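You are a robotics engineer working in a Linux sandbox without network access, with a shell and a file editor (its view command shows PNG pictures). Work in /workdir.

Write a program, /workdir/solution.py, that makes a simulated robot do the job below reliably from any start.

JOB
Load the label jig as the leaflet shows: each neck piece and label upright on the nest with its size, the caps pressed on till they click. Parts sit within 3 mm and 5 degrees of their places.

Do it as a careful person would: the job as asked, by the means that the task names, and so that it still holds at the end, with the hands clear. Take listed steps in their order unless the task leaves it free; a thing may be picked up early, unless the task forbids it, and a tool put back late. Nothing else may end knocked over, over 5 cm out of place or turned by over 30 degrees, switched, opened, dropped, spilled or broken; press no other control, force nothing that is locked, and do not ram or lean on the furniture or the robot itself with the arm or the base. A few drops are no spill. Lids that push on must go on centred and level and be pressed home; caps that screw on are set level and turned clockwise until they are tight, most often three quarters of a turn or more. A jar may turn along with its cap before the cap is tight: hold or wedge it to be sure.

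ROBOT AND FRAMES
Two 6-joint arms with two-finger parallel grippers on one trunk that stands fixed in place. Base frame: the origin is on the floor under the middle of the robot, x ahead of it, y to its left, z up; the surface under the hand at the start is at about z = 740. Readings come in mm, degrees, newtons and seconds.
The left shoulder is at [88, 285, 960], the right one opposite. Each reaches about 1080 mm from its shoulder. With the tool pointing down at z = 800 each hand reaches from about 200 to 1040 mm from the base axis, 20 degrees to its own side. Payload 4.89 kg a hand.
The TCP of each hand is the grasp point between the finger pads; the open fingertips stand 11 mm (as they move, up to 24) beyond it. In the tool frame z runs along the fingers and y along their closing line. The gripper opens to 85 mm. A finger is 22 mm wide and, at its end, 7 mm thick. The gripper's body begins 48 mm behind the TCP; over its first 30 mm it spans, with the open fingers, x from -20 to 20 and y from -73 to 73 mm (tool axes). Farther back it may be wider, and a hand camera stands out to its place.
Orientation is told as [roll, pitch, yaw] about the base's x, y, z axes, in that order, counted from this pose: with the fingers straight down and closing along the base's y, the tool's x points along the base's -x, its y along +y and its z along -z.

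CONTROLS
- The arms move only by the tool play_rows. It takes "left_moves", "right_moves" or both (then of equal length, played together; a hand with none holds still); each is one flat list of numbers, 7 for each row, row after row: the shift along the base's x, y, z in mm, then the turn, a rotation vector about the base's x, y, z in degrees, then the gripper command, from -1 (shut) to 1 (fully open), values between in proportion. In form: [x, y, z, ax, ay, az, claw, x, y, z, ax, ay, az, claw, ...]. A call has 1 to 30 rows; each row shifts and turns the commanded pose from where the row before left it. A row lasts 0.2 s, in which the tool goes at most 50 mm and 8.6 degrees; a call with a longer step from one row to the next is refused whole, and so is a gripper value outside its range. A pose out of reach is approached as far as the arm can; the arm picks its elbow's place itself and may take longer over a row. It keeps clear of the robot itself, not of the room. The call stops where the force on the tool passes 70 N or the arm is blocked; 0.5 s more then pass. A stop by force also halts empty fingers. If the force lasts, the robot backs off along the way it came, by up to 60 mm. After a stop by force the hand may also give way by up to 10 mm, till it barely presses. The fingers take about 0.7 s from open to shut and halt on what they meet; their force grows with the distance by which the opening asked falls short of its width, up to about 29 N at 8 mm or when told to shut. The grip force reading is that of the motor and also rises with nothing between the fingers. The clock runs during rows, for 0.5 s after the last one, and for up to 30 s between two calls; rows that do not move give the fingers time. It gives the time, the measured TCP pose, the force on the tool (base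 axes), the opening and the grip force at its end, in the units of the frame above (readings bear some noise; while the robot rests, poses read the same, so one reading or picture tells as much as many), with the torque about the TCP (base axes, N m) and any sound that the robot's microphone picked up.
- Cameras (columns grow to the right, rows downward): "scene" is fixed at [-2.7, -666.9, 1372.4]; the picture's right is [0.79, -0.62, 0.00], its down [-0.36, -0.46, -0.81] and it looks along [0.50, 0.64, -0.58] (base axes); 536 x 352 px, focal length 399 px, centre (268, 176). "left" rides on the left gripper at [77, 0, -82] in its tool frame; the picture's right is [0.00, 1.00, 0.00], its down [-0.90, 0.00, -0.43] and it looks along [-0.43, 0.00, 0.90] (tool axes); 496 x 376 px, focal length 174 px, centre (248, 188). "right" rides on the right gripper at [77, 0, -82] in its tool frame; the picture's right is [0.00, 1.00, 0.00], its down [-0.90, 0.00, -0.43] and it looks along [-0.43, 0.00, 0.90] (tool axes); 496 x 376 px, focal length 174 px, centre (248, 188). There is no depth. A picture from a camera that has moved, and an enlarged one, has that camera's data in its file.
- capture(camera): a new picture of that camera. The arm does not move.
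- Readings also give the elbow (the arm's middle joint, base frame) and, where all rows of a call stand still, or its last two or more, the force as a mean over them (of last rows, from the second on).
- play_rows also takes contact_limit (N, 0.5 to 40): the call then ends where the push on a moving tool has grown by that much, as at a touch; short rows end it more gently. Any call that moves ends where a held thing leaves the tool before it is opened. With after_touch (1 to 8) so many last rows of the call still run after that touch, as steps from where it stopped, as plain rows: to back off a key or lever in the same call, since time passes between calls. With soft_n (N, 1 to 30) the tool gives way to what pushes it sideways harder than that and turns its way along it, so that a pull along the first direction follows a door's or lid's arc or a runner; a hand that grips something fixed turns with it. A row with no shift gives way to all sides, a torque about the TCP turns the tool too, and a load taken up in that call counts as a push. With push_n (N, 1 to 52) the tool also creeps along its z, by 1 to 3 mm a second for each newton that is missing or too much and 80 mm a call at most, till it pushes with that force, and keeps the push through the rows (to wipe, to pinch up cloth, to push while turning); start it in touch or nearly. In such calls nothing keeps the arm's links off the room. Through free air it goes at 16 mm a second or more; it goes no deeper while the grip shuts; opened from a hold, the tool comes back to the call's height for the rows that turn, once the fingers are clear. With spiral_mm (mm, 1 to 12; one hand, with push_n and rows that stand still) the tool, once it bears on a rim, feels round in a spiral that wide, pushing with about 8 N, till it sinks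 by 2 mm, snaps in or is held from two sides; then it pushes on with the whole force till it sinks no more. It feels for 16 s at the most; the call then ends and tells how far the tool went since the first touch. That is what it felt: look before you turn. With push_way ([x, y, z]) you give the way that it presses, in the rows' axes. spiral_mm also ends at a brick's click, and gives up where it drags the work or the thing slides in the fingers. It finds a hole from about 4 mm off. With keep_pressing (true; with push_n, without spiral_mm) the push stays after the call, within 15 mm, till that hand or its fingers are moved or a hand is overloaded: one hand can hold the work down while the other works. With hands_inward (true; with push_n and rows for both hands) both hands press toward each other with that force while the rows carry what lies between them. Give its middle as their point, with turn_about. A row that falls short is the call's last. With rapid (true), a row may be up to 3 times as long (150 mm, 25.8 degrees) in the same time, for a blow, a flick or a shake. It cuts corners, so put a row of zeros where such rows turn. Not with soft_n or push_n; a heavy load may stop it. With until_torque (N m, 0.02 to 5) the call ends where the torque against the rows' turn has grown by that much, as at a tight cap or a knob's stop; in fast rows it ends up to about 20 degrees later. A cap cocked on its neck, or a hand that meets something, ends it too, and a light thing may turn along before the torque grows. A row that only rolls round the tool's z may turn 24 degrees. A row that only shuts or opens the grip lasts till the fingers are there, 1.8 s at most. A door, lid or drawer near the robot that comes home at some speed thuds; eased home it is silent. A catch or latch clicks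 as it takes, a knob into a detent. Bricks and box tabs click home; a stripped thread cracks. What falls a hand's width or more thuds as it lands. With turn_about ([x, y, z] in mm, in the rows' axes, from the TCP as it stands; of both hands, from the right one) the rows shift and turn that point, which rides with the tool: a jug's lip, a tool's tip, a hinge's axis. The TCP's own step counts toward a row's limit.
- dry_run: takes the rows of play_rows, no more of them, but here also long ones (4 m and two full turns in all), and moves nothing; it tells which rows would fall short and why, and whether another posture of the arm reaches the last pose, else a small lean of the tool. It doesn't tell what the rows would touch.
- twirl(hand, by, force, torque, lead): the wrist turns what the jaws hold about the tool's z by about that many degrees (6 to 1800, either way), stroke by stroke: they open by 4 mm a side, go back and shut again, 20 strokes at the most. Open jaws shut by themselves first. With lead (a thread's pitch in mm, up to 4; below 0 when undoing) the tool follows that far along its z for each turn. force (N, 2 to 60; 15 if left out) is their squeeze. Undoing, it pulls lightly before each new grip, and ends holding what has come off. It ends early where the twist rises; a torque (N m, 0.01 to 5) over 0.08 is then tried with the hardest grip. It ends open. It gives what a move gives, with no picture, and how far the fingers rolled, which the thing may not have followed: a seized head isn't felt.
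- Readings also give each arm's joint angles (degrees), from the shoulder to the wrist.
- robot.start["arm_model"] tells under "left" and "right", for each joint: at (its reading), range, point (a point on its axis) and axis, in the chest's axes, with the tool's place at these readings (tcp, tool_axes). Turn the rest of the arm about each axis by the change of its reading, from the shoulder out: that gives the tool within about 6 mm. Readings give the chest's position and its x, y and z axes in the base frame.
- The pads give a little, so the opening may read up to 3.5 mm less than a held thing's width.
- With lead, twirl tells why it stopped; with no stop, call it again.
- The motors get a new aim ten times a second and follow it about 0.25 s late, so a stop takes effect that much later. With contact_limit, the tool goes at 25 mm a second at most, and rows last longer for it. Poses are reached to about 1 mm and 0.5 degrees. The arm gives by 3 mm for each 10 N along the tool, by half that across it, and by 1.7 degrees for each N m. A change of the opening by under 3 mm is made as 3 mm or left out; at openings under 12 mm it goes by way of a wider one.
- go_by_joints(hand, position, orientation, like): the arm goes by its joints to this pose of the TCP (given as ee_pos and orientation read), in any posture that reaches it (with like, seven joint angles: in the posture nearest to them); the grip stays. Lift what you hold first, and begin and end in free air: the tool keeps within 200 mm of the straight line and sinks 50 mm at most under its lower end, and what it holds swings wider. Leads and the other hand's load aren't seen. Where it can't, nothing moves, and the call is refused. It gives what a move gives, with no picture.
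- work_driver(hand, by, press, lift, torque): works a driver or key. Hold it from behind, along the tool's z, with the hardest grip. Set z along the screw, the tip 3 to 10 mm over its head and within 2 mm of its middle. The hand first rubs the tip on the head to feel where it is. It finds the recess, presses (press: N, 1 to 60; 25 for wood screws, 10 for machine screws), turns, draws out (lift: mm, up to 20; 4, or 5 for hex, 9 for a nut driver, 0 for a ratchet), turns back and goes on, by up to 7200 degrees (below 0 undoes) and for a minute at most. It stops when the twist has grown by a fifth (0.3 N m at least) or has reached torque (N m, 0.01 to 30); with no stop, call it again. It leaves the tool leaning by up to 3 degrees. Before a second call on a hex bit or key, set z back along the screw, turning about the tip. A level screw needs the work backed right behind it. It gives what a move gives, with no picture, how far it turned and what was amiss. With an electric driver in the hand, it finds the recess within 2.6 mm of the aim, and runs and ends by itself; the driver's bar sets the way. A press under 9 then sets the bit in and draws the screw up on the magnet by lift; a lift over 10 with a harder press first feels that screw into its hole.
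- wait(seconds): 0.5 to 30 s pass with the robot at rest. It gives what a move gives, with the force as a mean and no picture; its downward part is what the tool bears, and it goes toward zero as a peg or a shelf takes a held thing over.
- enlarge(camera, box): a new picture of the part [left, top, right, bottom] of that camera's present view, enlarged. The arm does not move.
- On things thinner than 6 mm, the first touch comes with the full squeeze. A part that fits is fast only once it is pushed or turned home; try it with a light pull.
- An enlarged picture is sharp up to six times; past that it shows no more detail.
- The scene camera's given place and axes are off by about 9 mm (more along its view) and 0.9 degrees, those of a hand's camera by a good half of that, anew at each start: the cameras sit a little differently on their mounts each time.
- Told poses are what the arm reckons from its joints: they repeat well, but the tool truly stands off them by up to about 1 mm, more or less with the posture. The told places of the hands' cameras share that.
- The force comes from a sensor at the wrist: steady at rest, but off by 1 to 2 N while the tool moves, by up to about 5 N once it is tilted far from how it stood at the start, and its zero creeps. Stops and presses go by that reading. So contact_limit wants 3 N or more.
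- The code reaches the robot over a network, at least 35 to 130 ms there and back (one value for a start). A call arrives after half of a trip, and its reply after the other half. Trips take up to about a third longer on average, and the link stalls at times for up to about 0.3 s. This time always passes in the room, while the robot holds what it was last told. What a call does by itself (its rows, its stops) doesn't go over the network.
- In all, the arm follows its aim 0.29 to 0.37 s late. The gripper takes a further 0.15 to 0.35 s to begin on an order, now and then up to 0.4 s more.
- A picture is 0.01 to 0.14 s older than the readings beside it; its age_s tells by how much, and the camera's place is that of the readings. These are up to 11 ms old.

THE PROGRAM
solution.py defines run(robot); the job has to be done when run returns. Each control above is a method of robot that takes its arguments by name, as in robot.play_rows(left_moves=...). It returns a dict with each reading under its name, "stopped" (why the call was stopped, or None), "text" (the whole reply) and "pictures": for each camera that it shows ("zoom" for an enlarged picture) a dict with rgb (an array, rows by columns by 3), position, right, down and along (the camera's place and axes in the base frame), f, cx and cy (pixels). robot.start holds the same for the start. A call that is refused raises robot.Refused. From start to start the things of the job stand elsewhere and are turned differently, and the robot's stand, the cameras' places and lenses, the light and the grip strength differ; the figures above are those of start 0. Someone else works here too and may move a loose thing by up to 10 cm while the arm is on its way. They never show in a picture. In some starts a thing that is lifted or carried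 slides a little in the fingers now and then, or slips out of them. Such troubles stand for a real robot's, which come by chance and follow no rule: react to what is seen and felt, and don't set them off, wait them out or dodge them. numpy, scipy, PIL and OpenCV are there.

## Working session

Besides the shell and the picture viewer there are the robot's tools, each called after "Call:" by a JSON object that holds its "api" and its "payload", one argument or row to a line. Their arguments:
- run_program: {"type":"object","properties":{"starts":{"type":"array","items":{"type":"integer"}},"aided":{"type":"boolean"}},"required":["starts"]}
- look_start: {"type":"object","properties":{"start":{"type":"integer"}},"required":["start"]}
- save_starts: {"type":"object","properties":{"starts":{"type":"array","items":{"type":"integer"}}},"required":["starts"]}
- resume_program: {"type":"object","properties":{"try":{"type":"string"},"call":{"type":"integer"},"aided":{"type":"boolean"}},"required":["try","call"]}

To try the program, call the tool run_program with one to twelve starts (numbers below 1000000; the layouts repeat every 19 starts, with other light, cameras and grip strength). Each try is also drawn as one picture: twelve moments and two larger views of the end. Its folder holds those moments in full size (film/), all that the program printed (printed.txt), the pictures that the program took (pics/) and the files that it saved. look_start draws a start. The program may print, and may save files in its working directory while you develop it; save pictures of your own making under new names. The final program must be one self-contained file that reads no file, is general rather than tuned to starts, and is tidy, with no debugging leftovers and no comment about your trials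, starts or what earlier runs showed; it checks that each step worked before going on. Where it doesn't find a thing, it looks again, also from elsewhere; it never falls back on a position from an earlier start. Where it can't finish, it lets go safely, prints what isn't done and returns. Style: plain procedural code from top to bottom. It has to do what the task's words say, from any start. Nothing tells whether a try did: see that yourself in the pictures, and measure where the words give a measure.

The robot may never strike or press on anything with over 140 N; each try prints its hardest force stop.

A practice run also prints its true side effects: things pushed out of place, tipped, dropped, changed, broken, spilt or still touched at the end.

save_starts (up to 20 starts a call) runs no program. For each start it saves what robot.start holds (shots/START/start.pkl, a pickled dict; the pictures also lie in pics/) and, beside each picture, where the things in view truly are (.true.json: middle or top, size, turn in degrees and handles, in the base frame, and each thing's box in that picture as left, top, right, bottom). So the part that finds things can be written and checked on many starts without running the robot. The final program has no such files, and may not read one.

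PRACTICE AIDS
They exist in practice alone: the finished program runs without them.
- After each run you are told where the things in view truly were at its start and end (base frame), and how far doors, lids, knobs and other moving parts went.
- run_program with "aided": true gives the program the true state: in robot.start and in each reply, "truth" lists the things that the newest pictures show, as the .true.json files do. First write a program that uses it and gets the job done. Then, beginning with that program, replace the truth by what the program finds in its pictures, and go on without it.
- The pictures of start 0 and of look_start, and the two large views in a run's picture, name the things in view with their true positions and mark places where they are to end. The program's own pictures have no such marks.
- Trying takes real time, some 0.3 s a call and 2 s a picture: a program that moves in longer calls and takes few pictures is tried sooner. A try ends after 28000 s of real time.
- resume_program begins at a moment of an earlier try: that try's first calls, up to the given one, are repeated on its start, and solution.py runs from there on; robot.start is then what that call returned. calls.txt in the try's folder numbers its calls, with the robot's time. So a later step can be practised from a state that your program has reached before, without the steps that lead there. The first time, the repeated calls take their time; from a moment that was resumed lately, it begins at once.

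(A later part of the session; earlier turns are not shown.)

```bash
cd /workdir && sed -n 900,1350p solution.py
```

```text
                return
    if hand not in world["tray"]:
        raise Trouble(f"the {hand} tray was not found")


def learn_room():
    learn_jig()
    for hand in SIDE:
        locate_tray(hand)
        park(hand)
    x, y, z = TRAY_BESIDE_JIG
    mark_room(world["tray"]["left"] @ pose(-x, -y, -z))
# ---------------------------------------------------------------- finding the loose parts

# For each kind, in the leaflet's order: the hand; the height that it mostly lies at, over the jig's top;
# over the part's underside the height of the fingertips, the least height of a finger's corner, and at its
# place the height of what is under the fingers; the grip's y; the openings to come down with, to squeeze
# to, that are read in the hold, and to let go with; how far off it may be in the fingers (see fit).
KINDS = {
    "pad": dict(hand="left", level=-4, tips=2.5, corner=1.5, floor=0, y=0,
                wide=67, shut=48, held=54.5, loose=64, slack=(8, 0.5, 2, 1, 4, 1)),
    "neck piece": dict(hand="left", level=3, tips=-3, corner=-5.5, floor=0, y=-2.8,
                       wide=60, shut=43.5, held=48.4, loose=56, slack=(8, 1.5, 1.5, 5, 3, 2)),
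    "guide": dict(hand="right", level=3, tips=7, corner=4.5, floor=3, y=0,
                  wide=32, shut=0, held=13.9, loose=28, slack=(8, 0.4, 2, 0.6, 3, 0.6)),
    "cap": dict(hand="right", level=-4, tips=8.5, corner=4, floor=0, y=0,
                wide=27, shut=0, held=17.2, loose=26, slack=(5, 0.4, 2, 0.01, 3, 1)),
    "label": dict(hand="right", level=3, tips=-4.3, corner=-5.8, floor=3, y=0,
                  wide=37, shut=25, held=28.1, loose=34, slack=(8, 1.5, 1.5, 0.15, 3, 2)),
}
SURVEY = [(-130, 300), (30, 300), (-130, 0), (30, 0), (-260, 250), (-130, 520), (30, 520), (-130, -250), (30, -250)]
THIN = ("neck piece", "label")
HOVER = 40.0
DIP = 4.0


def places(kind):
    """The places for a kind of part: the size that each takes, if it matters, and its pose in the jig."""
    nests = list(zip(world["sizes"], STICKERS))
    if kind == "pad":
        return [(None, pose(x + STICKER_TO_NEST, y, 0, -90)) for _, (x, y) in nests]
    if kind == "neck piece":
        return [(size, pose(x + STICKER_TO_NEST, y, 8, -90)) for size, (x, y) in nests]
    if kind == "guide":
        return [(None, pose(x + STICKER_TO_WINDOW, 0, 9.5, -90)) for _, (x, y) in nests if y > 0]
    if kind == "cap":
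        return [(None, pose(x + STICKER_TO_WINDOW, np.sign(y) * POST_Y, 12.5)) for _, (x, y) in nests]
    return [(size, pose(x + STICKER_TO_WINDOW, y, 9.5, -90)) for size, (x, y) in nests]


def place_pose(kind, index):
    return world["plate"][KINDS[kind]["hand"]] @ places(kind)[index][1]


def parts_of(kind, placed=None):
    return [part for part in world["parts"]
            if part["kind"] == kind and placed in (None, part["place"] is not None)]


def forget(gone):
    world["parts"] = [part for part in world["parts"] if not any(part is other for other in gone)]


def fixtures(hand):
    """The table, the trays with their rests, and the bare jig."""
    plate = world["plate"][hand]
    found = [solid(world["room"], (-245, 450), (-800, 800), (-40, -PLATE_HEIGHT)),
             solid(plate, (-95, 95), (-140, 140), (-PLATE_HEIGHT, 0))]
    for side, tray in world["tray"].items():
        found += [block(raised(tray, -8), 0, 0, *TRAY_HALF, 8), *(block(tray, *rest, 7) for rest in RESTS[side])]
    for (x, y), (wall_x, wall_y, *half), end in itertools.product(STICKERS, NEST_WALLS, (-1, 1)):
        found.append(block(plate, x + STICKER_TO_NEST + wall_x, y + end * wall_y, *half, 5))
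    return found + [block(plate, *post[:2, 3], 4, 4, POST_TOP) for _, post in places("cap")]


def surroundings(part):
    """All that stands or lies round a part."""
    others = [block(levelled(other["T"]) if other["place"] is not None else other["T"], *box, 2)
              for other in world["parts"] if other is not part for box in BULK[other["kind"]]]
    return world["furniture"] + fixtures(KINDS[part["kind"]]["hand"]) + others


def footprint(kind, grown=0.0, spacing=2):
    """Points all over a part's underside, in its seat."""
    x, y = np.meshgrid(*(np.linspace(-half, half, int(2 * half / spacing) + 1) for half in extent(kind)[:2] + grown))
    inside = in_neck(x, y, grown) | (kind != "neck piece")
    return np.stack([x, y, 0 * x], -1)[inside]


def settle_height(part, within):
    """Set a level part's height to that of what is under it, if it is seen so near."""
    seat = seat_of(part)
    misses = ground(terrain(surroundings(part)), carry(seat, footprint(part["kind"], -1))) - seat[2, 3]
    if abs(misses).min() < within and tilt_of(seat) < 1:
        part["T"] = raised(part["T"], misses[abs(misses).argmin()])


def is_new(kind, T):
    """Whether a part seen there is one more, and within the bounds of the work."""
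    x, y, _ = carry(inverse(world["room"]), T[:3, 3])
    known = parts_of(kind) + (parts_of("guide") if kind == "cap" else [])
    return (-255 < x < 180 and (y > -440 or x < -20) and len(parts_of(kind)) < len(places(kind))
            and all(apart(T, part["T"]) > SEARCH[kind][5] for part in known))


def survey(wanted):
    """Look for the loose parts of a kind and for their neighbours, farther afield till all are found."""
    hand = KINDS[wanted]["hand"]
    kinds = [wanted] + {"pad": ["neck piece"], "cap": ["label"]}.get(wanted, [])
    forget([part for kind in kinds for part in parts_of(kind, placed=False)])
    spots = [carry(world["room"], [x, SIDE[hand] * y, 0]) for x, y in SURVEY]
    if world["lost_at"] is not None:
        spots.insert(0, np.array([*world["lost_at"][:2], spots[0][2]]))
    doubtful = []
    for number, centre in enumerate(spots):
        missing = [kind for kind in kinds if len(parts_of(kind)) < len(places(kind))]
        if not missing or wanted not in missing and number > 1 or number > 4 and parts_of(wanted, placed=False):
            break
        if stand_over(hand, centre, 340):
            view = look(hand)
            for kind in missing:
                for T in spot(view, kind, centre + [0, 0, KINDS[kind]["level"]], 200)[:10]:
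                    part = is_new(kind, T) and recognise(look_at_part(hand, kind, T), kind, T[:3, 3], 12)
                    if part and is_new(kind, part["T"]):
                        settle_height(part, 5)
                        (world["parts"] if part["support"] > 0.7 else doubtful).append(part)
        if number >= 3:
            doubtful = admit_doubtful(wanted, doubtful)
    world["lost_at"] = None
    if not parts_of(wanted, placed=False):
        raise Trouble(f"no loose {wanted} was found")


def admit_doubtful(kind, doubtful):
    """Look closer at the likeliest of the doubtful finds, and take up those that prove to be parts."""
    for part in sorted((part for part in doubtful if part["kind"] == kind), key=lambda part: -part["support"])[:4]:
        if is_new(kind, part["T"]) and all(apart(part["T"], T) > 15 for T in world["false"]):
            if examine(part):
                world["parts"].append(part)
            else:
                world["false"].append(part["T"])
    return []


def lose(part, how="is not where it was"):
    """Give a part up for lost, so that all loose ones of its kind are looked for anew."""
    world["lost_at"] = (hand_pose(KINDS[part["kind"]]["hand"]) if part is world["held"] else part["T"])[:3, 3]
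    forget([part, *parts_of(part["kind"], placed=False)])
    raise Trouble(f"a {part['kind']} {how}")


def examine(part):
    """Look at a part from three sides to tell just how it lies. Tells whether it is there."""
    kind, hand = part["kind"], KINDS[part["kind"]]["hand"]
    middle, views = middle_of(part), []
    for aside in ((0, -95, 0), (0, 95, 0), (-70, 0, 0)):
        if stand_over(hand, middle + aside, 185):
            views.append(look_at_part(hand, kind, seat_of(part), 22))
    if len(views) < 2:
        return False
    best = part["T"], 0
    for height in (0, 8, -8):
        if kind == "cap":
            found = spot(views[-1], kind, middle + [0, 0, height - CAP_HEIGHT / 2], 18)
            fitted = fit_cap(views, raised(found[0], CAP_HEIGHT / 2)[:3, 3]) if found else best
        else:
            leans = [pose(), *(pose(0, 0, 0, 0, *lean) for lean in ((12, 0), (-12, 0), (0, 15), (0, -15)))]
            starts = [raised(part["T"], height), *(raised(levelled(part["T"]), height) @ lean for lean in leans)]
            fitted = best_fit(views, kind, part["size"], starts, (10, 10, 10, 10, 20, 20))
        best = max(best, fitted, key=lambda result: result[1])
        if best[1] > 0.75:
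            break
    if best[1] > 0.55:
        part.update(T=best[0], examined=True)
        settle_height(part, 1.2)
    return best[1] > 0.55


def look_again(hand, part):
    """Update a part's pose from where the hand is."""
    kind = part["kind"]
    view = look_at_part(hand, kind, part["T"])
    slack = (10, 10, 0.1, 10, 0.1, 0.1) if part.get("examined") else LOOSE_SLACK
    if kind == "cap":
        slack = (1, 3.5, 3.5, 0.01, 3, 8) if is_lying(part) else (3.5, 3.5, 1, 0.01, 1, 1)
    T, support = fit([view], kind, part["size"], part["T"], slack)
    if support < {"cap": 0.38, "guide": 0.45}.get(kind, 0.6):
        found = kind != "cap" and recognise(look_at_part(hand, kind, part["T"], 45), kind, part["T"][:3, 3], 30)
        if not found or found["support"] < 0.6 or found["size"] != part["size"]:
            lose(part)
        T = found["T"]
    part["T"] = T


# ---------------------------------------------------------------- taking and putting

def seat_of(part):
    """The frame that grips are told in: the part's own, but level under a cap, with x along a lying one."""
    T = part["T"]
    if part["kind"] != "cap":
        return T if tilt_of(T) > (2 if part.get("examined") else 4) else levelled(T)
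    yaw = np.degrees(np.arctan2(T[1, 2], T[0, 2])) if is_lying(part) else 0
    return pose(*middle_of(part) - [0, 0, CAP_HEIGHT / 2], yaw)


def is_lying(cap):
    return abs(cap["T"][2, 2]) < 0.7


def grip_at(kind, turn, pitch, along=0.0, wider=0.0, cost=0.0, **other):
    """A way to grip: the kind's figures, a cost, and the hand's pose in the part's seat."""
    grip = dict(KINDS[kind], **other)
    grip.update({gap: grip[gap] + wider for gap in ("wide", "shut", "held", "loose")})
    lean = np.sin(np.radians(pitch))
    tips = max(grip["tips"], grip["corner"] + 11 * abs(lean))
    G = pose(0, grip["y"], tips, turn) @ pose(along - 4 * lean, pitch=pitch) @ pose(z=finger_reach(grip["held"]))
    return dict(grip, cost=cost + abs(pitch) + abs(along), pose=G)


def grips_for(part):
    """The ways to grip a part."""
    kind = part["kind"]
    if kind in THIN:
        return free_pinches(part)
    if kind != "cap":
        return [grip_at(kind, turn, pitch) for turn in (0, 180) for pitch in (0, 10, 20, 30, 45, 57)]
    ways = [(turn, {}) for turn in range(-150, 151, 15)]
    if is_lying(part):
        ways = [(turn, {} if turn % 180 else dict(tips=3.5, corner=2)) for turn in (-90, 90, 0, 180)]
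    return [grip_at(kind, turn, pitch, along, cost=-pitch / 2, **other)
            for turn, other in ways for pitch in (0, 10, 20, 30, 45) for along in (0, -4, 4, -8, 8)]


def fingertips(narrow, wide):
    """Points on the ends of the fingers, which shut from one opening to the other."""
    return np.array([(x, side * y, z - finger_reach(narrow)) for side in (-1, 1) for x in np.linspace(-12, 12, 7)
                     for z, inner, outer in ((0, 1.5, 5.5), (3, 0, 8), (10, 0, 16), (20, 0, 16))
                     for y in np.linspace(narrow / 2 + inner, wide / 2 + outer, 4)])


def pinches(part, frame):
    """The ways to pinch a thin part, anywhere along its edges, told in the frame.

    A grip's points are those of its fingertips. Its spare is how much higher it may be with enough of both
    edges still on the flat of the fingers.
    """
    kind, lying, grips = part["kind"], inverse(frame) @ seat_of(part), []
    for turn, pitch, along in itertools.product((0, 180, 90, -90), (0, 10, 20, 30, 45, -30), range(-36, 37, 3)):
        if kind == "label":
            length, width = (LABEL_HALF_LENGTH[part["size"]], 14.25)[::-1 if turn % 180 else 1]
            grip = grip_at(kind, turn, pitch, along, wider=2 * (width - 14.25), cost=25 * bool(turn % 180))
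        elif turn % 180 == 0 and abs(along) < 25:
            length, width, bend = 35, 24, 0.32 * (-along if turn else along)
            grip = grip_at(kind, turn + bend, pitch, along, -0.004 * along ** 2, y=-2.8 + 0.0036 * along ** 2)
        else:
            continue
        edges = [[(x, y, extent(kind)[2] - 0.3) for x in grid(length, 1)] for y in (-width, width)]
        edges = carry(inverse(grip["pose"]) @ lying @ pose(yaw=turn), edges)
        bites = np.sort(np.where(abs(edges[..., 0]) < 11, edges[..., 2] + finger_reach(grip["held"]), 0))
        if bites[:, -6].min() > 2.4 and abs(yaw_of(pose(yaw=-90) @ grip["pose"])) < 150:
            cost = grip["cost"] + 2 * max(0, 14 - (bites > 2.4).sum(1).min())
            points = carry(grip["pose"], fingertips(grip["held"], grip["wide"]))
            grips.append(dict(grip, cost=cost, spare=bites[:, -6].min() - 2.4, points=points))
    return grips


def sunk(heights, T, points):
    """How deep each of these sets of points, in the frame T, reaches into the ground."""
    points = carry(T, points)
    return (ground(heights, points) - points[..., 2]).max(-1).clip(0)


def free_pinches(part):
    """The pinches that have room for the fingertips beside and under the edges, and that have not failed twice."""
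    seat, heights, free = seat_of(part), terrain(surroundings(part)), []
    roomy = ndimage.maximum_filter(heights, 5)
    for frame in [seat] + [levelled(seat)] * (tilt_of(seat) > 1):
        for grip in pinches(part, frame):
            lift, crowded = (sunk(floor, frame, grip["points"]) for floor in (heights, roomy))
            G = raised(frame @ grip["pose"], lift)
            if lift < grip["spare"] and failures(G) < 2:
                cost = grip["cost"] + 30 * (crowded > grip["spare"]) + 40 * max(0, 1.2 + lift - grip["spare"])
                free.append(dict(grip, pose=inverse(seat) @ G, cost=cost, by_feel=lift > 0))
    return free


def choose(hand, options, solids):
    """The number of the cheapest (cost, pose, opening) that keeps clear and that the arm can come down to."""
    ranked = []
    for number, (cost, G, gap) in enumerate(options):
        hull = hand_hull(gap)
        lowest = carry(G, hull[:, :3])[:, 2].min()
        near = [box for box in solids if box["top"] > lowest + 0.5]
        if abs(yaw_of(G)) < 160 and fits(G, hull, near):
            crowding = (np.maximum(7 - clearances(G, hull, near), 0) ** 2).sum()
            turning = abs(yaw_of(G)) / 20 + abs(yaw_of(G) - yaw_of(hand_pose(hand))) / 60
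            ranked.append((cost + crowding / 2 + turning, number))
    for _, number in sorted(ranked):
        if route(hand, raised(options[number][1], HOVER), options[number][1]):
            return number
    raise Trouble(f"the {hand} hand finds no way to {np.round(options[0][1][:3, 3])}")


def holds(part):
    grip = part["grip"]
    gap = reading(grip["hand"], "finger_gap")
    return not world["slipped"] and max(grip["shut"] + 1.5, grip["held"] - 3.5) < gap < grip["held"] + 3.5


def check_hold(part):
    if not holds(part):
        lose(part, "is not in the fingers")


def failures(G):
    """How often a grip has failed with the fingertips about as they stand at G, whichever way round."""
    corners = list(itertools.product((-11, 11), (-15, 15), [-23]))
    return sum(np.linalg.norm(abs(carry(inverse(G) @ bad, corners)) - [11, 15, 23], axis=1).max() < 6.5
               for bad in world["failed"])


def take(part, grips):
    """Come over a part, look once more, grip it and lift it."""
    kind, seat = part["kind"], seat_of(part)
    hand = KINDS[kind]["hand"]
    options = [(grip["cost"] + 60 * failures(G), G, grip["wide"]) for grip in grips for G in [seat @ grip["pose"]]]
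    solids = [box for box in surroundings(part) if kind not in THIN or box["top"] > seat[2, 3] + 8]
    grip = grips[choose(hand, options, solids)]
    travel(hand, raised(seat @ grip["pose"], HOVER), gap=grip["wide"])
    look_again(hand, part)
    settle_height(part, 1.2 if part.get("examined") and kind in THIN else 2.5)
    goal = seat_of(part) @ grip["pose"]
    if apart(seat, seat_of(part)) > 10 or abs(wrap(yaw_of(seat) - yaw_of(seat_of(part)))) > 10:
        raise Trouble(f"the {kind} has been moved")
    felt = lower(hand, goal, beyond=1.5, force=3) if grip.get("by_feel") else lower(hand, goal, step=4)
    if felt > 2:
        world["failed"].append(goal)
        raise Trouble(f"the fingers met something beside the {kind}")
    if grip.get("by_feel"):
        move(hand, raised(goal, felt + 3), raised(goal, felt + 0.4), step=2)
    set_gap(hand, grip["shut"])
    if kind == "cap" and tilt_of(part["T"]) < 30:
        part["T"] = pose(*part["T"][:3, 3], yaw_of(goal))
    part.update(grip=grip, in_hand=inverse(hand_pose(hand)) @ part["T"], home=part["T"])
    world.update(held=part, slipped=False)
    if holds(part):
        rise(hand, 13 if kind == "label" else HOVER)
    if not holds(part):
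        world["failed"].append(goal)
    check_hold(part)


def open_fingers(part):
    """Let a part go, at first by a little if it is thin and may follow a finger."""
    grip = part["grip"]
    part["T"] = hand_pose(grip["hand"]) @ part["in_hand"]
    if part["kind"] in THIN:
        set_gap(grip["hand"], grip["held"] + 3.1)
    set_gap(grip["hand"], grip["loose"])
    world["held"] = None


def release(part):
    open_fingers(part)
    rise(part["grip"]["hand"], HOVER)


def measure_in_hand(part):
    """See how the part sits in the fingers."""
    kind = part["kind"]
    hand = KINDS[kind]["hand"]
    check_hold(part)
    expected = hand_pose(hand) @ part["in_hand"]
    if kind == "guide":
        near = np.sign(carry(inverse(part["in_hand"]), CAMERA_IN_HAND)[0])
        view = look_at(hand, carry(expected, list(itertools.product((near * 15, near * 105), (-28, 28), [3]))))
    else:
        view = look_at_part(hand, kind, expected)
    in_sight = {"cap": 0.2, "pad": 0.3}.get(kind, 0.45)
    T, support = fit([view], kind, part["size"], expected, KINDS[kind]["slack"], in_sight)
    if support < 0.75:
        slack = np.multiply(KINDS[kind]["slack"], (2, 2, 3, 2, 5, 2))
        starts = [expected @ pose(x, pitch=pitch) for x in (0, -8, 8) for pitch in (0, -12, 12)]
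        other = best_fit([view], kind, part["size"], starts, slack, in_sight)
        T, support = other if other[1] > support + 0.1 else (T, support)
    if support < 0.45:
        raise Trouble(f"the {kind} is not seen clearly in the fingers")
    part["in_hand"] = inverse(hand_pose(hand)) @ T


def touching_pose(part, T):
    """The hand's pose that has the part at T, raised to where the fingers rest on what is under them."""
    grip = part["grip"]
    G = T @ inverse(part["in_hand"])
    lowest = carry(G, hand_hull(grip["held"])[:, :3])[:, 2].min()
    return raised(G, max(0, T[2, 3] + grip["floor"] - lowest))


def bring_label(label, goal):
    """Carry a label low and crosswise along the lane between the guides, where it cannot fall into a gap."""
    hand, solids = label["grip"]["hand"], surroundings(label)
    plate, grip = world["plate"][hand], inverse(label["in_hand"])
    start, end = (inverse(plate) @ G @ label["in_hand"] for G in (hand_pose(hand), goal))
    across = min((0, 180), key=lambda yaw: abs(yaw_of(plate @ pose(yaw=yaw) @ grip)))
    lane = [(LANE_X, np.clip(T[1, 3], -190, 190)) for T in (start, end)] + [end[:2, 3]]
    if apart(start, end) < 30 or max(start[1, 3], end[1, 3]) < -170:
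        lane = []
    corners = carry(label["in_hand"], footprint("label")[::7])
    hull = np.concatenate([hand_hull(label["grip"]["held"]), np.pad(corners, ((0, 0), (0, 1)))]) + [0, 0, 0, 4.5]
    for height in np.maximum((21, 32, 48), end[2, 3]):
        way = [at_height(start, max(start[2, 3], height)), *(pose(*at, height, across) for at in lane),
               at_height(end, height), end]
        way = [hand_pose(hand), *(plate @ T @ grip for T in way)]
        legs = [rows_between(A, B, 40, 23) + [STILL] for A, B in zip(way, way[1:])]
        fine = [row for A, B in zip(way, way[1:]) for row in rows_between(A, B, 6)]
        rows = [row for leg in legs if np.abs(np.sum(leg, 0)).max() > 0.9 for row in leg] or [STILL]
        if all(fits(G, hull, solids) for G in poses_along(way[0], fine)) and not short_rows(hand, rows[:30]):
            play(hand, rows, rapid=True)
            return check_hold(label)
    return travel(hand, goal)


def held_squarely(label):
    """Whether a label is held by its long edges, evenly and about its middle, as it has to be to go into a window."""
    tips = carry(inverse(label["in_hand"]), [0, 0, -finger_reach(label["grip"]["held"])])
    askew = label.get("examined") and abs(label["in_hand"][1, 2]) > np.radians(1.5)
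    return label["grip"]["held"] < 40 and abs(tips[0]) < 12.5 and not askew


def shelve(label):
    """Lay the held label where it can be pinched squarely: across the lane, or on a free rest."""
    grip, solids = label["grip"], surroundings(label)
    hand, heights = grip["hand"], ndimage.maximum_filter(terrain(solids), 5) + 1.2
    seats = [world["tray"][hand] @ pose(x, y, 7, yaw) for x, y, *_ in RESTS[hand][:4] for yaw in (-90, 90)]
    seats += [world["plate"][hand] @ pose(LANE_X, y, 12.5, yaw) for y in (-60, 60) for yaw in (0, 180)]
    others = [other["T"] for other in parts_of("label", placed=False) if other is not label]
    seats = [seat for seat in seats if all(apart(seat, T) > 55 for T in others)]
    tips = fingertips(grip["held"], grip["loose"])

    def option(seat):
        G = seat @ inverse(label["in_hand"])
        cost = 10 * sunk(heights, raised(G, -DIP), tips) + apart(G, hand_pose(hand)) / 20
        return cost, raised(G, sunk(heights, G, tips)), grip["loose"]
    seat = seats[choose(hand, [option(seat) for seat in seats], solids)]
    bring_label(label, raised(option(seat)[1], 5))
    measure_in_hand(label)
    lower(hand, option(seat)[1], force=3)
    open_fingers(label)
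    label["T"] = seat
    move(hand, raised(hand_pose(hand), -DIP), step=2, contact_limit=3)
    shed(label)
```

```bash
cd /workdir && sed -n 1350,1781p solution.py
```

```text
    shed(label)
    rise(hand, HOVER)


def shed(label):
    """Lift the fingertips just over a shelved label. If an edge comes up with one, press it off with the other."""
    hand, seat = label["grip"]["hand"], label["T"]
    G = pose(*reading(hand, "ee_pos"), yaw_of(hand_pose(hand)), pitch_of(hand_pose(hand)))
    G = raised(G, seat[2, 3] + 1.2 - carry(G, hand_hull(8)[:, :3])[:, 2].min())
    move(hand, G, step=10)
    across, view = pose(*seat[:3, 3], yaw_of(G)), look_at_part(hand, "label", seat)
    starts = [across @ pose(0, 3 * side, 2 * abs(side), roll=12 * side) @ inverse(across) @ seat for side in (0, -1, 1)]
    T, _ = best_fit([view], "label", label["size"], starts, (4, 4, 3, 4, 8, 8))
    lean = -T[:3, 2] @ G[:3, 1]
    if abs(lean) > 0.08:
        aside = G @ pose(y=np.sign(lean) * (label["grip"]["held"] - 8) / 2)
        move(hand, raised(aside, 9), step=10)
        set_gap(hand, 8)
        move(hand, aside, step=2.5, contact_limit=3)
        set_gap(hand, 13)


def put(part, index):
    """Carry the held part over its place, see how it is held, and lower it till it touches down."""
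    kind, grip = part["kind"], part["grip"]
    hand = grip["hand"]
    turns = {"pad": (0, 180), "guide": (0, 180), "cap": range(0, 360, 30)}.get(kind, (0,))
    options = [(0, touching_pose(part, place_pose(kind, index) @ pose(yaw=turn)), grip["loose"]) for turn in turns]
    turn = pose(yaw=turns[choose(hand, options, surroundings(part))])
    goal = touching_pose(part, place_pose(kind, index) @ turn)
    if kind == "label":
        bring_label(part, raised(goal, 5))
    else:
        travel(hand, raised(goal, 30))
    if follow_jig(hand):
        travel(hand, raised(touching_pose(part, place_pose(kind, index) @ turn), 30))
    for x, y in ((0, 0), (0, 0), (0.9, 0), (-0.9, 0), (0, 0.9), (0, -0.9), (0, 1.8), (0, -1.8)):
        if (x, y) == (0, 0):
            measure_in_hand(part)
        goal = touching_pose(part, pose(x, y) @ place_pose(kind, index) @ turn)
        height = lower(hand, goal, beyond=4, force=10 if kind in ("guide", "cap") else 4)
        check_hold(part)
        if height < {"pad": 1.8, "cap": 4.5}.get(kind, 3):
            release(part)
            return
        move(hand, raised(goal, 16), step=10)
    raise Trouble(f"the {kind} does not go down into its place")


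def let_go(hand):
    """Put what the hand holds back where it came from, or else down where it is, and rise clear."""
    part = world["held"]
    if part is not None and holds(part):
        goal = part["home"] @ inverse(part["in_hand"])
        try:
            travel(hand, raised(goal, HOVER))
            lower(hand, goal, beyond=0.5)
        except Trouble:
            if holds(part):
                lower(hand, at_height(hand_pose(hand), TABLE_Z + 15), step=4)
        if holds(part):
            return release(part)
    if part is not None:
        world["lost_at"] = hand_pose(hand)[:3, 3]
        forget([part, *parts_of(part["kind"], placed=False)])
        set_gap(hand, max(part["grip"]["loose"], reading(hand, "finger_gap") + 6))
    world["held"] = None
    rise(hand, max(10, SAFE_Z - hand_pose(hand)[2, 3]))


# ---------------------------------------------------------------- the caps

TURN_FROM, TURN_TO = 57, -33


def turning_grip(turn, pitch):
    return grip_at("cap", turn, pitch, tips=0, corner=1.3)


def set_down(cap, grips):
    """Set the held cap down, by one of these grips, where the guides lay and where it can be turned over."""
    seats = [world["tray"]["right"] @ pose(x, y, 0, yaw)
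             for x in (-5, -45, 35) for y in (-50, -80) for yaw in range(-90, 91, 30)]
    obstacles = [box for box in surroundings(cap) if box["top"] > seats[0][2, 3] + 3]
    leaning = turning_grip(0, TURN_FROM)["pose"]
    free = [seat for seat in seats if all(apart(seat, other["T"]) > 55 for other in world["parts"] if other is not cap)
            and clearances(seat @ leaning, hand_hull(30), obstacles).min() > 8]
    while free:
        number = choose("right", [(0, seat @ grip, 28) for seat in free for grip in grips], obstacles)
        seat = free.pop(number // len(grips))
        if route("right", raised(seat @ leaning, HOVER), seat @ leaning):
            goal = seat @ grips[number % len(grips)]
            travel("right", raised(goal, HOVER))
            check_hold(cap)
            lower("right", goal, beyond=12)
            release(cap)
            cap["on_bench"] = True
            return
    raise Trouble("there is no room to turn the cap over")


def right_cap(cap):
    """Bring a cap that lies or is upside down a step nearer to standing: into the open, then a quarter turn a time."""
    turns = (0,) if is_lying(cap) else range(-120, 121, 30)
    if cap.pop("on_bench", False):
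        take(cap, [turning_grip(turn, TURN_FROM) for turn in turns])
        set_down(cap, [turning_grip(0, TURN_TO)["pose"]])
    else:
        take(cap, grips_for(cap))
        in_seat = inverse(seat_of(cap)) @ cap["T"] @ inverse(cap["in_hand"])
        set_down(cap, [pose(yaw=turn) @ in_seat for turn in turns])


def press_cap(index, clicks):
    """Press the cap home with the shut fingertips, harder and harder till it has clicked."""
    top = raised(place_pose("cap", index), CAP_HEIGHT + finger_reach(0))
    travel("right", raised(top, 15), gap=0)
    set_gap("right", 0)
    if abs(lower("right", top, beyond=2) - 1.5) > 3.5:
        raise Trouble("the cap does not stand on its post")
    for force in (15, 28, 40, 51):
        play("right", [STILL] * 6, push_n=force)
        if world["clicks"] > clicks or index in world["clicked"]:
            world["clicked"].add(index)
            break
    else:
        print("A cap was pressed as hard as can be, but no click was heard.")
    move("right", raised(top, HOVER), step=20)


# ---------------------------------------------------------------- thin parts that lie flat

NECK_PRESS = pose(0, -5, 0, 90), 50
HANG = 1.7


def shifted(way, by, turn=0.0):
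    return pose(yaw=way) @ pose(by, yaw=turn - way)


def pusher(way, edge):
    """The pose of leaning fingertips whose sharp sides push an edge, so far from the middle, this way."""
    return pose(yaw=way) @ pose(-edge, pitch=20) @ pose(-11)


def slides(kind):
    """The ways to slide a thin part: the fingertips' pose in its seat, their opening, and its poses step by step.

    A neck piece follows fingertips that press on it. A label has to be pushed by its edge.
    """
    if kind == "label":
        sides = [(0, 28.5, 12), (180, 28.5, 12), (90, 14.3, 30), (270, 14.3, 30)]
        pushes = [(*side, bend) for side in sides for bend in (0, 1, -1, 3, -3, 7, -7) if abs(bend) < side[2] / 3]
        pushes += [(way, edge, 0, 0) for way, edge, _ in sides]
        moves = [(pusher(way, edge), gap, shifted(way, 3, bend)) for way, edge, gap, bend in pushes]
    else:
        steps = [shifted(way, 3) for way in range(0, 360, 30)] + [pose(yaw=3), pose(yaw=-3)]
        moves = [(*NECK_PRESS, step) for step in steps]
    return [(fingers, gap, np.array([np.linalg.matrix_power(step, n) for n in range(31)]))
            for fingers, gap, step in moves]


def stepped_back(fingers):
    """Where fingertips come down to slide a part: a little behind its edge, if they lean to push it."""
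    return fingers if tilt_of(fingers) < 1 else at_height(fingers @ pose(-2.5), fingers[2, 3])


def trace_slide(heights, T, body, fingers, gap, steps):
    """Follow a slide from the level pose T, as far as nothing is in the way; body: the part's underside in T.

    Gives for each step the pose, how low the fingertips can stay, whether the part lies flat, and whether it is borne.
    """
    way = T @ steps
    under = ground(heights, carry(way, body)) - T[2, 3]
    flat = (under < 0.9).all(1)
    tips = carry(stepped_back(fingers), fingertips(gap, gap) * [0.9, 1, 1] + [0, 0, finger_reach(gap)])
    floor = (ground(heights, carry(way, tips)) - tips[:, 2] + tips[:, 2].min()).max(1)
    floor = np.maximum(np.maximum.accumulate(floor), T[2, 3] - HANG)
    edge = body[np.argsort(np.linalg.norm(body[:, :2] - fingers[:2, 3], axis=1))[:3], 2].min()
    free = ((under < body[:, 2] + 1.2).all(1) & (flat | ~np.maximum.accumulate(flat))
            & (floor < T[2, 3] + edge + (0.9 if tilt_of(fingers) > 1 else 2.4)))
    angles = np.radians(range(0, 360, 10))
    reaches = body[:, :2] @ [np.cos(angles), np.sin(angles)]
    borne = np.where(under[..., None] > -0.9, reaches, 0).max(1).min(1) > 5.5
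    count = np.logical_and.accumulate(free).sum()
    return way[:count], floor[:count], flat[:count], borne[:count]


def plan_slides(part, place):
    """Yield first slides, best first, of ways that lead a thin part to where it can be pinched or to its place."""
    kind, heights = part["kind"], terrain(surroundings(part))
    seat, moves = seat_of(part), slides(kind)
    body = carry(seat, footprint(kind, -1.5, 4 if kind == "label" else 7))
    level = ground(heights, body[body[:, 2] < body[:, 2].min() + 1.5]).max()
    start = at_height(levelled(seat), min(level, body[:, 2].min() + 1.5))
    body = carry(inverse(start), body)
    body[:, 2] = body[:, 2].clip(0) * (tilt_of(seat) > 1)
    if kind == "label" and apart(start, place) < 20 and abs(wrap(yaw_of(start) - yaw_of(place))) < 50:
        yield from window_slides(seat, start, place, heights, body, moves)
    yield from search_slides(dict(part, T=start), heights, body, moves)


def window_slides(seat, start, place, heights, body, moves):
    """Yield slides that bring a label on the guide nearer to its window, or else sweep it off the window's rim."""
    def error(T):
        return np.linalg.norm((carry(T, body) - carry(place, body))[:, :2], axis=1).mean()

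    nudges = [(error(way[n]), fingers, gap, way[:n + 1], floor[n]) for fingers, gap, steps in moves
              for way, floor, _, _ in [trace_slide(heights, start, body, fingers, gap, steps)]
              for n in range(1, len(way)) if error(way[n]) < error(start) - 2]
    yield from (nudge[1:] for nudge in sorted(nudges, key=lambda nudge: nudge[0])[:12])
    rim = raised(place, KINDS["label"]["floor"])
    points = carry(inverse(rim) @ seat, footprint("label"))
    sides = [(-carry(pose(yaw=-way), points)[:, 0].min() - wall, way, wall, gap)
             for way, wall, gap in ((0, 30.6, 19), (180, 30.6, 19), (90, 15.7, 42), (270, 15.7, 42))]
    out, way, wall, gap = max(sides)
    if out > -1 and points[:, 2].max() > -1.5:
        yield pusher(way, wall), gap, [rim @ shifted(way, 0.5 - out), rim @ shifted(way, 2.4)], rim[2, 3]


def search_slides(part, heights, body, moves):
    """Yield the first slides of the shortest ways that leave a part so far over an edge that it can be pinched."""
    start = part["T"]
    grips = [grip for grip in pinches(part, start) if grip["cost"] < 60 and abs(yaw_of(grip["pose"]) - 45) < 60]
    costs = np.array([grip["cost"] for grip in grips])
    tips = np.array([grip["points"][::3] + [0, 0, grip["spare"] - 1] for grip in grips])
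    roomy = ndimage.maximum_filter(heights, 3)
    to_edge = ndimage.distance_transform_edt(ndimage.maximum_filter(heights, 25) > start[2, 3] - 5)
    queue, known, order = [(0, 0, 0, start, None, False)], set(), itertools.count(1)
    while queue and len(known) < 20000:
        _, _, cost, T, first, arrived = heapq.heappop(queue)
        if arrived:
            yield first
            continue
        for fingers, gap, steps in moves:
            way, floor, flat, borne = trace_slide(heights, T, body * [1, 1, first is None], fingers, gap, steps)
            for n in range(1, len(way)):
                cell, turned = tuple(np.round([*way[n][:2, 3] / 3, yaw_of(way[n]) / 6])), n * abs(yaw_of(steps[1]))
                if flat[n] and not borne[n] or turned > 60:
                    break
                if flat[n] and cell not in known:
                    known.add(cell)
                    overhangs = (ground(heights, carry(way[n], body)) < T[2, 3] - 3).mean() > 0.15
                    free = costs[sunk(roomy, way[n], tips) == 0] if overhangs else []
                    if len(free) or n % 4 == 0 or n == len(way) - 1:
                        spent = cost + 30 + n + turned / 3
                        rank = spent + min(free, default=55 + 1.2 * ground(to_edge, way[n][:3, 3]))
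                        opening = first or (fingers, gap, way[:n + 1], floor[n])
                        heapq.heappush(queue, (rank, next(order), spent, way[n], opening, len(free) > 0))


def slide(part, fingers, gap, way, floor):
    """Bring the fingertips down by feel and slide a thin part through the poses of the way. Tells whether it could."""
    hand, pushed = KINDS[part["kind"]]["hand"], part["kind"] == "label"
    tips = [raised(T, floor - way[0][2, 3]) for T in (way[0] @ stepped_back(fingers), *(T @ fingers for T in way[1:]))]
    paths = [[T @ pose(z=finger_reach(gap), yaw=turn) for T in tips] for turn in (0, 180)]
    paths = (path for path in sorted(paths, key=lambda path: max(abs(yaw_of(G)) for G in path))
             if all(fits(G, hand_hull(gap), world["furniture"]) for G in path))
    path = next((path for path in paths if route(hand, raised(path[0], 15), path[0], path[-1])), None)
    if path is None:
        return False
    travel(hand, raised(path[0], 15), gap=gap)
    set_gap(hand, gap)
    hanging = floor < way[0][2, 3] - HANG + 0.01
    felt = lower(hand, path[0], beyond=0 if hanging else 2.5, force=3)
    if felt > 2.5:
        raise Trouble(f"the fingers met something at the {part['kind']}")
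    depth = 0 if hanging else 0.7 if felt < -1.9 else (0.8 if pushed else 1.5) - felt
    move(hand, raised(path[0], 1.5))
    for lift in (0, 0.6, 1.2, 1.8):
        nearest = min(range(len(path)), key=lambda n: apart(path[n], hand_pose(hand)))
        rest = [raised(G, lift - depth) for G in path[max(0, nearest - 1):]]
        if not move(hand, *rest, step=5, contact_limit=3.5 if hanging or felt < -1.9 else 9):
            break
    part["T"] = way[-1]
    rise(hand, HOVER)
    return True


def nudge_neck(piece, place):
    """Slide a neck piece that lies on its pad to its place, and a little on, since it lags behind the fingers."""
    seat = levelled(piece["T"])
    way = at_height(inverse(seat) @ place, 0)
    lag = pose(*way[:2, 3] / max(np.hypot(*way[:2, 3]), 1.5) * 1.1, 0, np.clip(yaw_of(way), -1.8, 1.8))
    slide(piece, *NECK_PRESS, [seat, seat @ levelled(way) @ lag], seat[2, 3] + 1.5)


def work_free(part, place):
    """Slide a thin part that cannot be pinched where it lies a step toward where it can."""
    plans = itertools.islice(plan_slides(part, place), 30)
    if not any(slide(part, *plan) for plan in plans):
        raise Trouble(f"the {part['kind']} lies where it can neither be pinched nor slid")


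# ---------------------------------------------------------------- the job

def off_place(part, index):
    """How far a part is from a place: level distance, height, turn and tilt."""
    kind = part["kind"]
    error = inverse(place_pose(kind, index)) @ part["T"]
    turn = 0 if kind == "cap" else wrap(yaw_of(error), 180 if kind in ("pad", "guide") else 360)
    return np.array([np.hypot(*error[:2, 3]), abs(error[2, 3]), abs(turn), tilt_of(error)])


def sits(part, index):
    limits = {"neck piece": (1.7, 1.2, 2.7, 2.7), "label": (3, 1.5, 4.5, 2)}.get(part["kind"], (2.5, 2.5, 3.5, 3.5))
    return all(off_place(part, index) < limits)


def confirm(part, index):
    """Look whether the part sits at its place, and note that it does."""
    kind = part["kind"]
    hand, place = KINDS[kind]["hand"], place_pose(kind, index)
    part["place"] = None
    slack = {"cap": (3, 3, 1, 0.01, 1, 1), "label": LOOSE_SLACK}.get(kind, (6, 6, 1, 6, 1.5, 1.5))
    part["T"], support = fit([look_at_part(hand, kind, place)], kind, part["size"], place, slack)
    if support < 0.5:
        lose(part)
    if not sits(part, index):
        raise Trouble(f"the {kind} does not sit true")
    part["place"] = index
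    settle_height(part, 2.5)


def next_part(kind):
    """The loose part to load next: one that lies on the jig or on another first, else the nearest."""
    plate = world["plate"][KINDS[kind]["hand"]]

    def rank(part):
        on_jig = in_box(*carry(inverse(plate), part["T"][:3, 3])[:2], 110, 170)
        tries = sum(apart(part["T"], T) < 20 for T in world["tried"])
        high = part["T"][2, 3] > plate[2, 3] + KINDS[kind]["level"] + 3 and kind != "cap"
        return not part.get("on_bench"), tries // 4, not on_jig, not high, apart(part["T"], plate)
    part = min(parts_of(kind, placed=False), key=rank)
    world["tried"].append(part["T"])
    return part


def next_place(part):
    """The empty place for a part: the one that it is at, else the farthest."""
    kind = part["kind"]
    filled = [other["place"] for other in parts_of(kind, placed=True)]
    distances = {index: apart(place_pose(kind, index), part["T"]) for index, (size, _) in enumerate(places(kind))
                 if index not in filled and size == part["size"]}
    if not distances:
        lose(part)
    return max(distances, key=lambda index: (distances[index] < 25, distances[index]))


def load_one(kind, wary):
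    """Bring one loose part to its place, or a step nearer to it."""
    if not parts_of(kind, placed=False):
        survey(kind)
    part = next_part(kind)
    if (wary or kind == "cap") and not examine(part):
        lose(part)
    index, clicks = next_place(part), world["clicks"]
    if kind == "cap" and tilt_of(part["T"]) > 45:
        return right_cap(part)
    if kind == "neck piece" and all(off_place(part, index) < (25, 1.2, 30, 30)) and not sits(part, index):
        nudge_neck(part, place_pose(kind, index))
    elif not sits(part, index):
        grips = grips_for(part)
        if not grips and not wary:
            raise Trouble(f"there seems to be no room to grip the {kind}")
        if not grips:
            return work_free(part, place_pose(kind, index))
        take(part, grips)
        if kind == "label" and not held_squarely(part):
            return shelve(part)
        put(part, index)
    elif kind != "cap":
        part["place"] = index
        return
    if kind == "cap":
        press_cap(index, clicks)
    confirm(part, index)


def check_jig(hand):
    stand_over(hand, world["plate"][hand][:3, 3], 230)
    follow_jig(hand)


def load_all(kind):
    """Load all parts of a kind and look them over, trying again after each trouble."""
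    hand, troubles, unsure, checked = KINDS[kind]["hand"], [], False, False
    for _ in range(60):
        try:
            if unsure:
                locate_tray(hand)
                check_jig(hand)
                unsure = False
            if len(parts_of(kind, placed=True)) < len(places(kind)):
                load_one(kind, wary=bool(troubles))
            elif checked:
                return
            else:
                checked = True
                check_jig(hand)
                for part in parts_of(kind, placed=True):
                    confirm(part, part["place"])
        except Trouble as trouble:
            print(f"Trying again: {trouble}.")
            let_go(hand)
            troubles.append(str(trouble))
            unsure = True
            if len(troubles) > 16 or troubles.count(f"no loose {kind} was found") > 1:
                break
    raise Trouble(f"not every {kind} could be loaded")


def run(robot):
    begin(robot)
    undone = list(KINDS)
    try:
        learn_room()
        for kind in KINDS:
            if kind == "guide":
                park("left")
            load_all(kind)
            undone.remove(kind)
    except (Trouble, robot.Refused) as trouble:
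        print(f"Stopped: {trouble}.")
    for hand in SIDE:
        try:
            if world["held"] is not None and KINDS[world["held"]["kind"]]["hand"] == hand:
                let_go(hand)
            park(hand)
        except (Trouble, robot.Refused) as trouble:
            print(f"The {hand} hand is not parked: {trouble}.")
    print("Not done: " + ", ".join(kind + "s" for kind in undone) + "." if undone else "The jig is loaded.")
```

```bash
cd /workdir && ls src && tail -c 120 src/b_see.py | cat -A | tail -3; head -3 src/c_work.py | cat -A | cut -c1-100
python3 - <<'E'
import re
p='/workdir/src/c_work.py'
s=open(p).read()
if not s.startswith('\n'):
    open(p,'w').write('\n\n'+s)
E
./build.sh; grep -n -B3 "^# -----" solution.py | grep -v "^--" | awk 'NR%4!=0' | head -60; python3 -m pyflakes solution.py 2>&1 | head; md5sum solution.py
```

```text
a_base.py
b_see.py
c_work.py
        park(hand)$
    x, y, z = TRAY_BESIDE_JIG$
    mark_room(world["tray"]["left"] @ pose(-x, -y, -z))$
# ---------------------------------------------------------------- finding the loose parts$
$
# For each kind, in the leaflet's order: the hand; the height that it mostly lies at, over the jig's
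47-    """A step that could not be done."""
48-
49-
99-    return float(np.hypot(*(A[:2, 3] - B[:2, 3])))
100-
101-
270-    travel(hand, pose(430, world["room"][1, 3] + SIDE[hand] * 400, 1020))
271-
272-
402-    return False
403-
404-
577-        world["lens"][hand] = dict(picture, in_hand=inverse(hand_pose(hand)) @ mounted(picture, np.zeros(6)))
578-
579-
911-    mark_room(world["tray"]["left"] @ pose(-x, -y, -z))
912-
913-
1093-    part["T"] = T
1094-
1095-
1419-    rise(hand, max(10, SAFE_Z - hand_pose(hand)[2, 3]))
1420-
1421-
1479-    move("right", raised(top, HOVER), step=20)
1480-
1481-
1643-        raise Trouble(f"the {part['kind']} lies where it can neither be pinched nor slid")
1644-
1645-
python3.13: No module named pyflakes
9f2b6327076ec736340f8e75df24adad  solution.py
```

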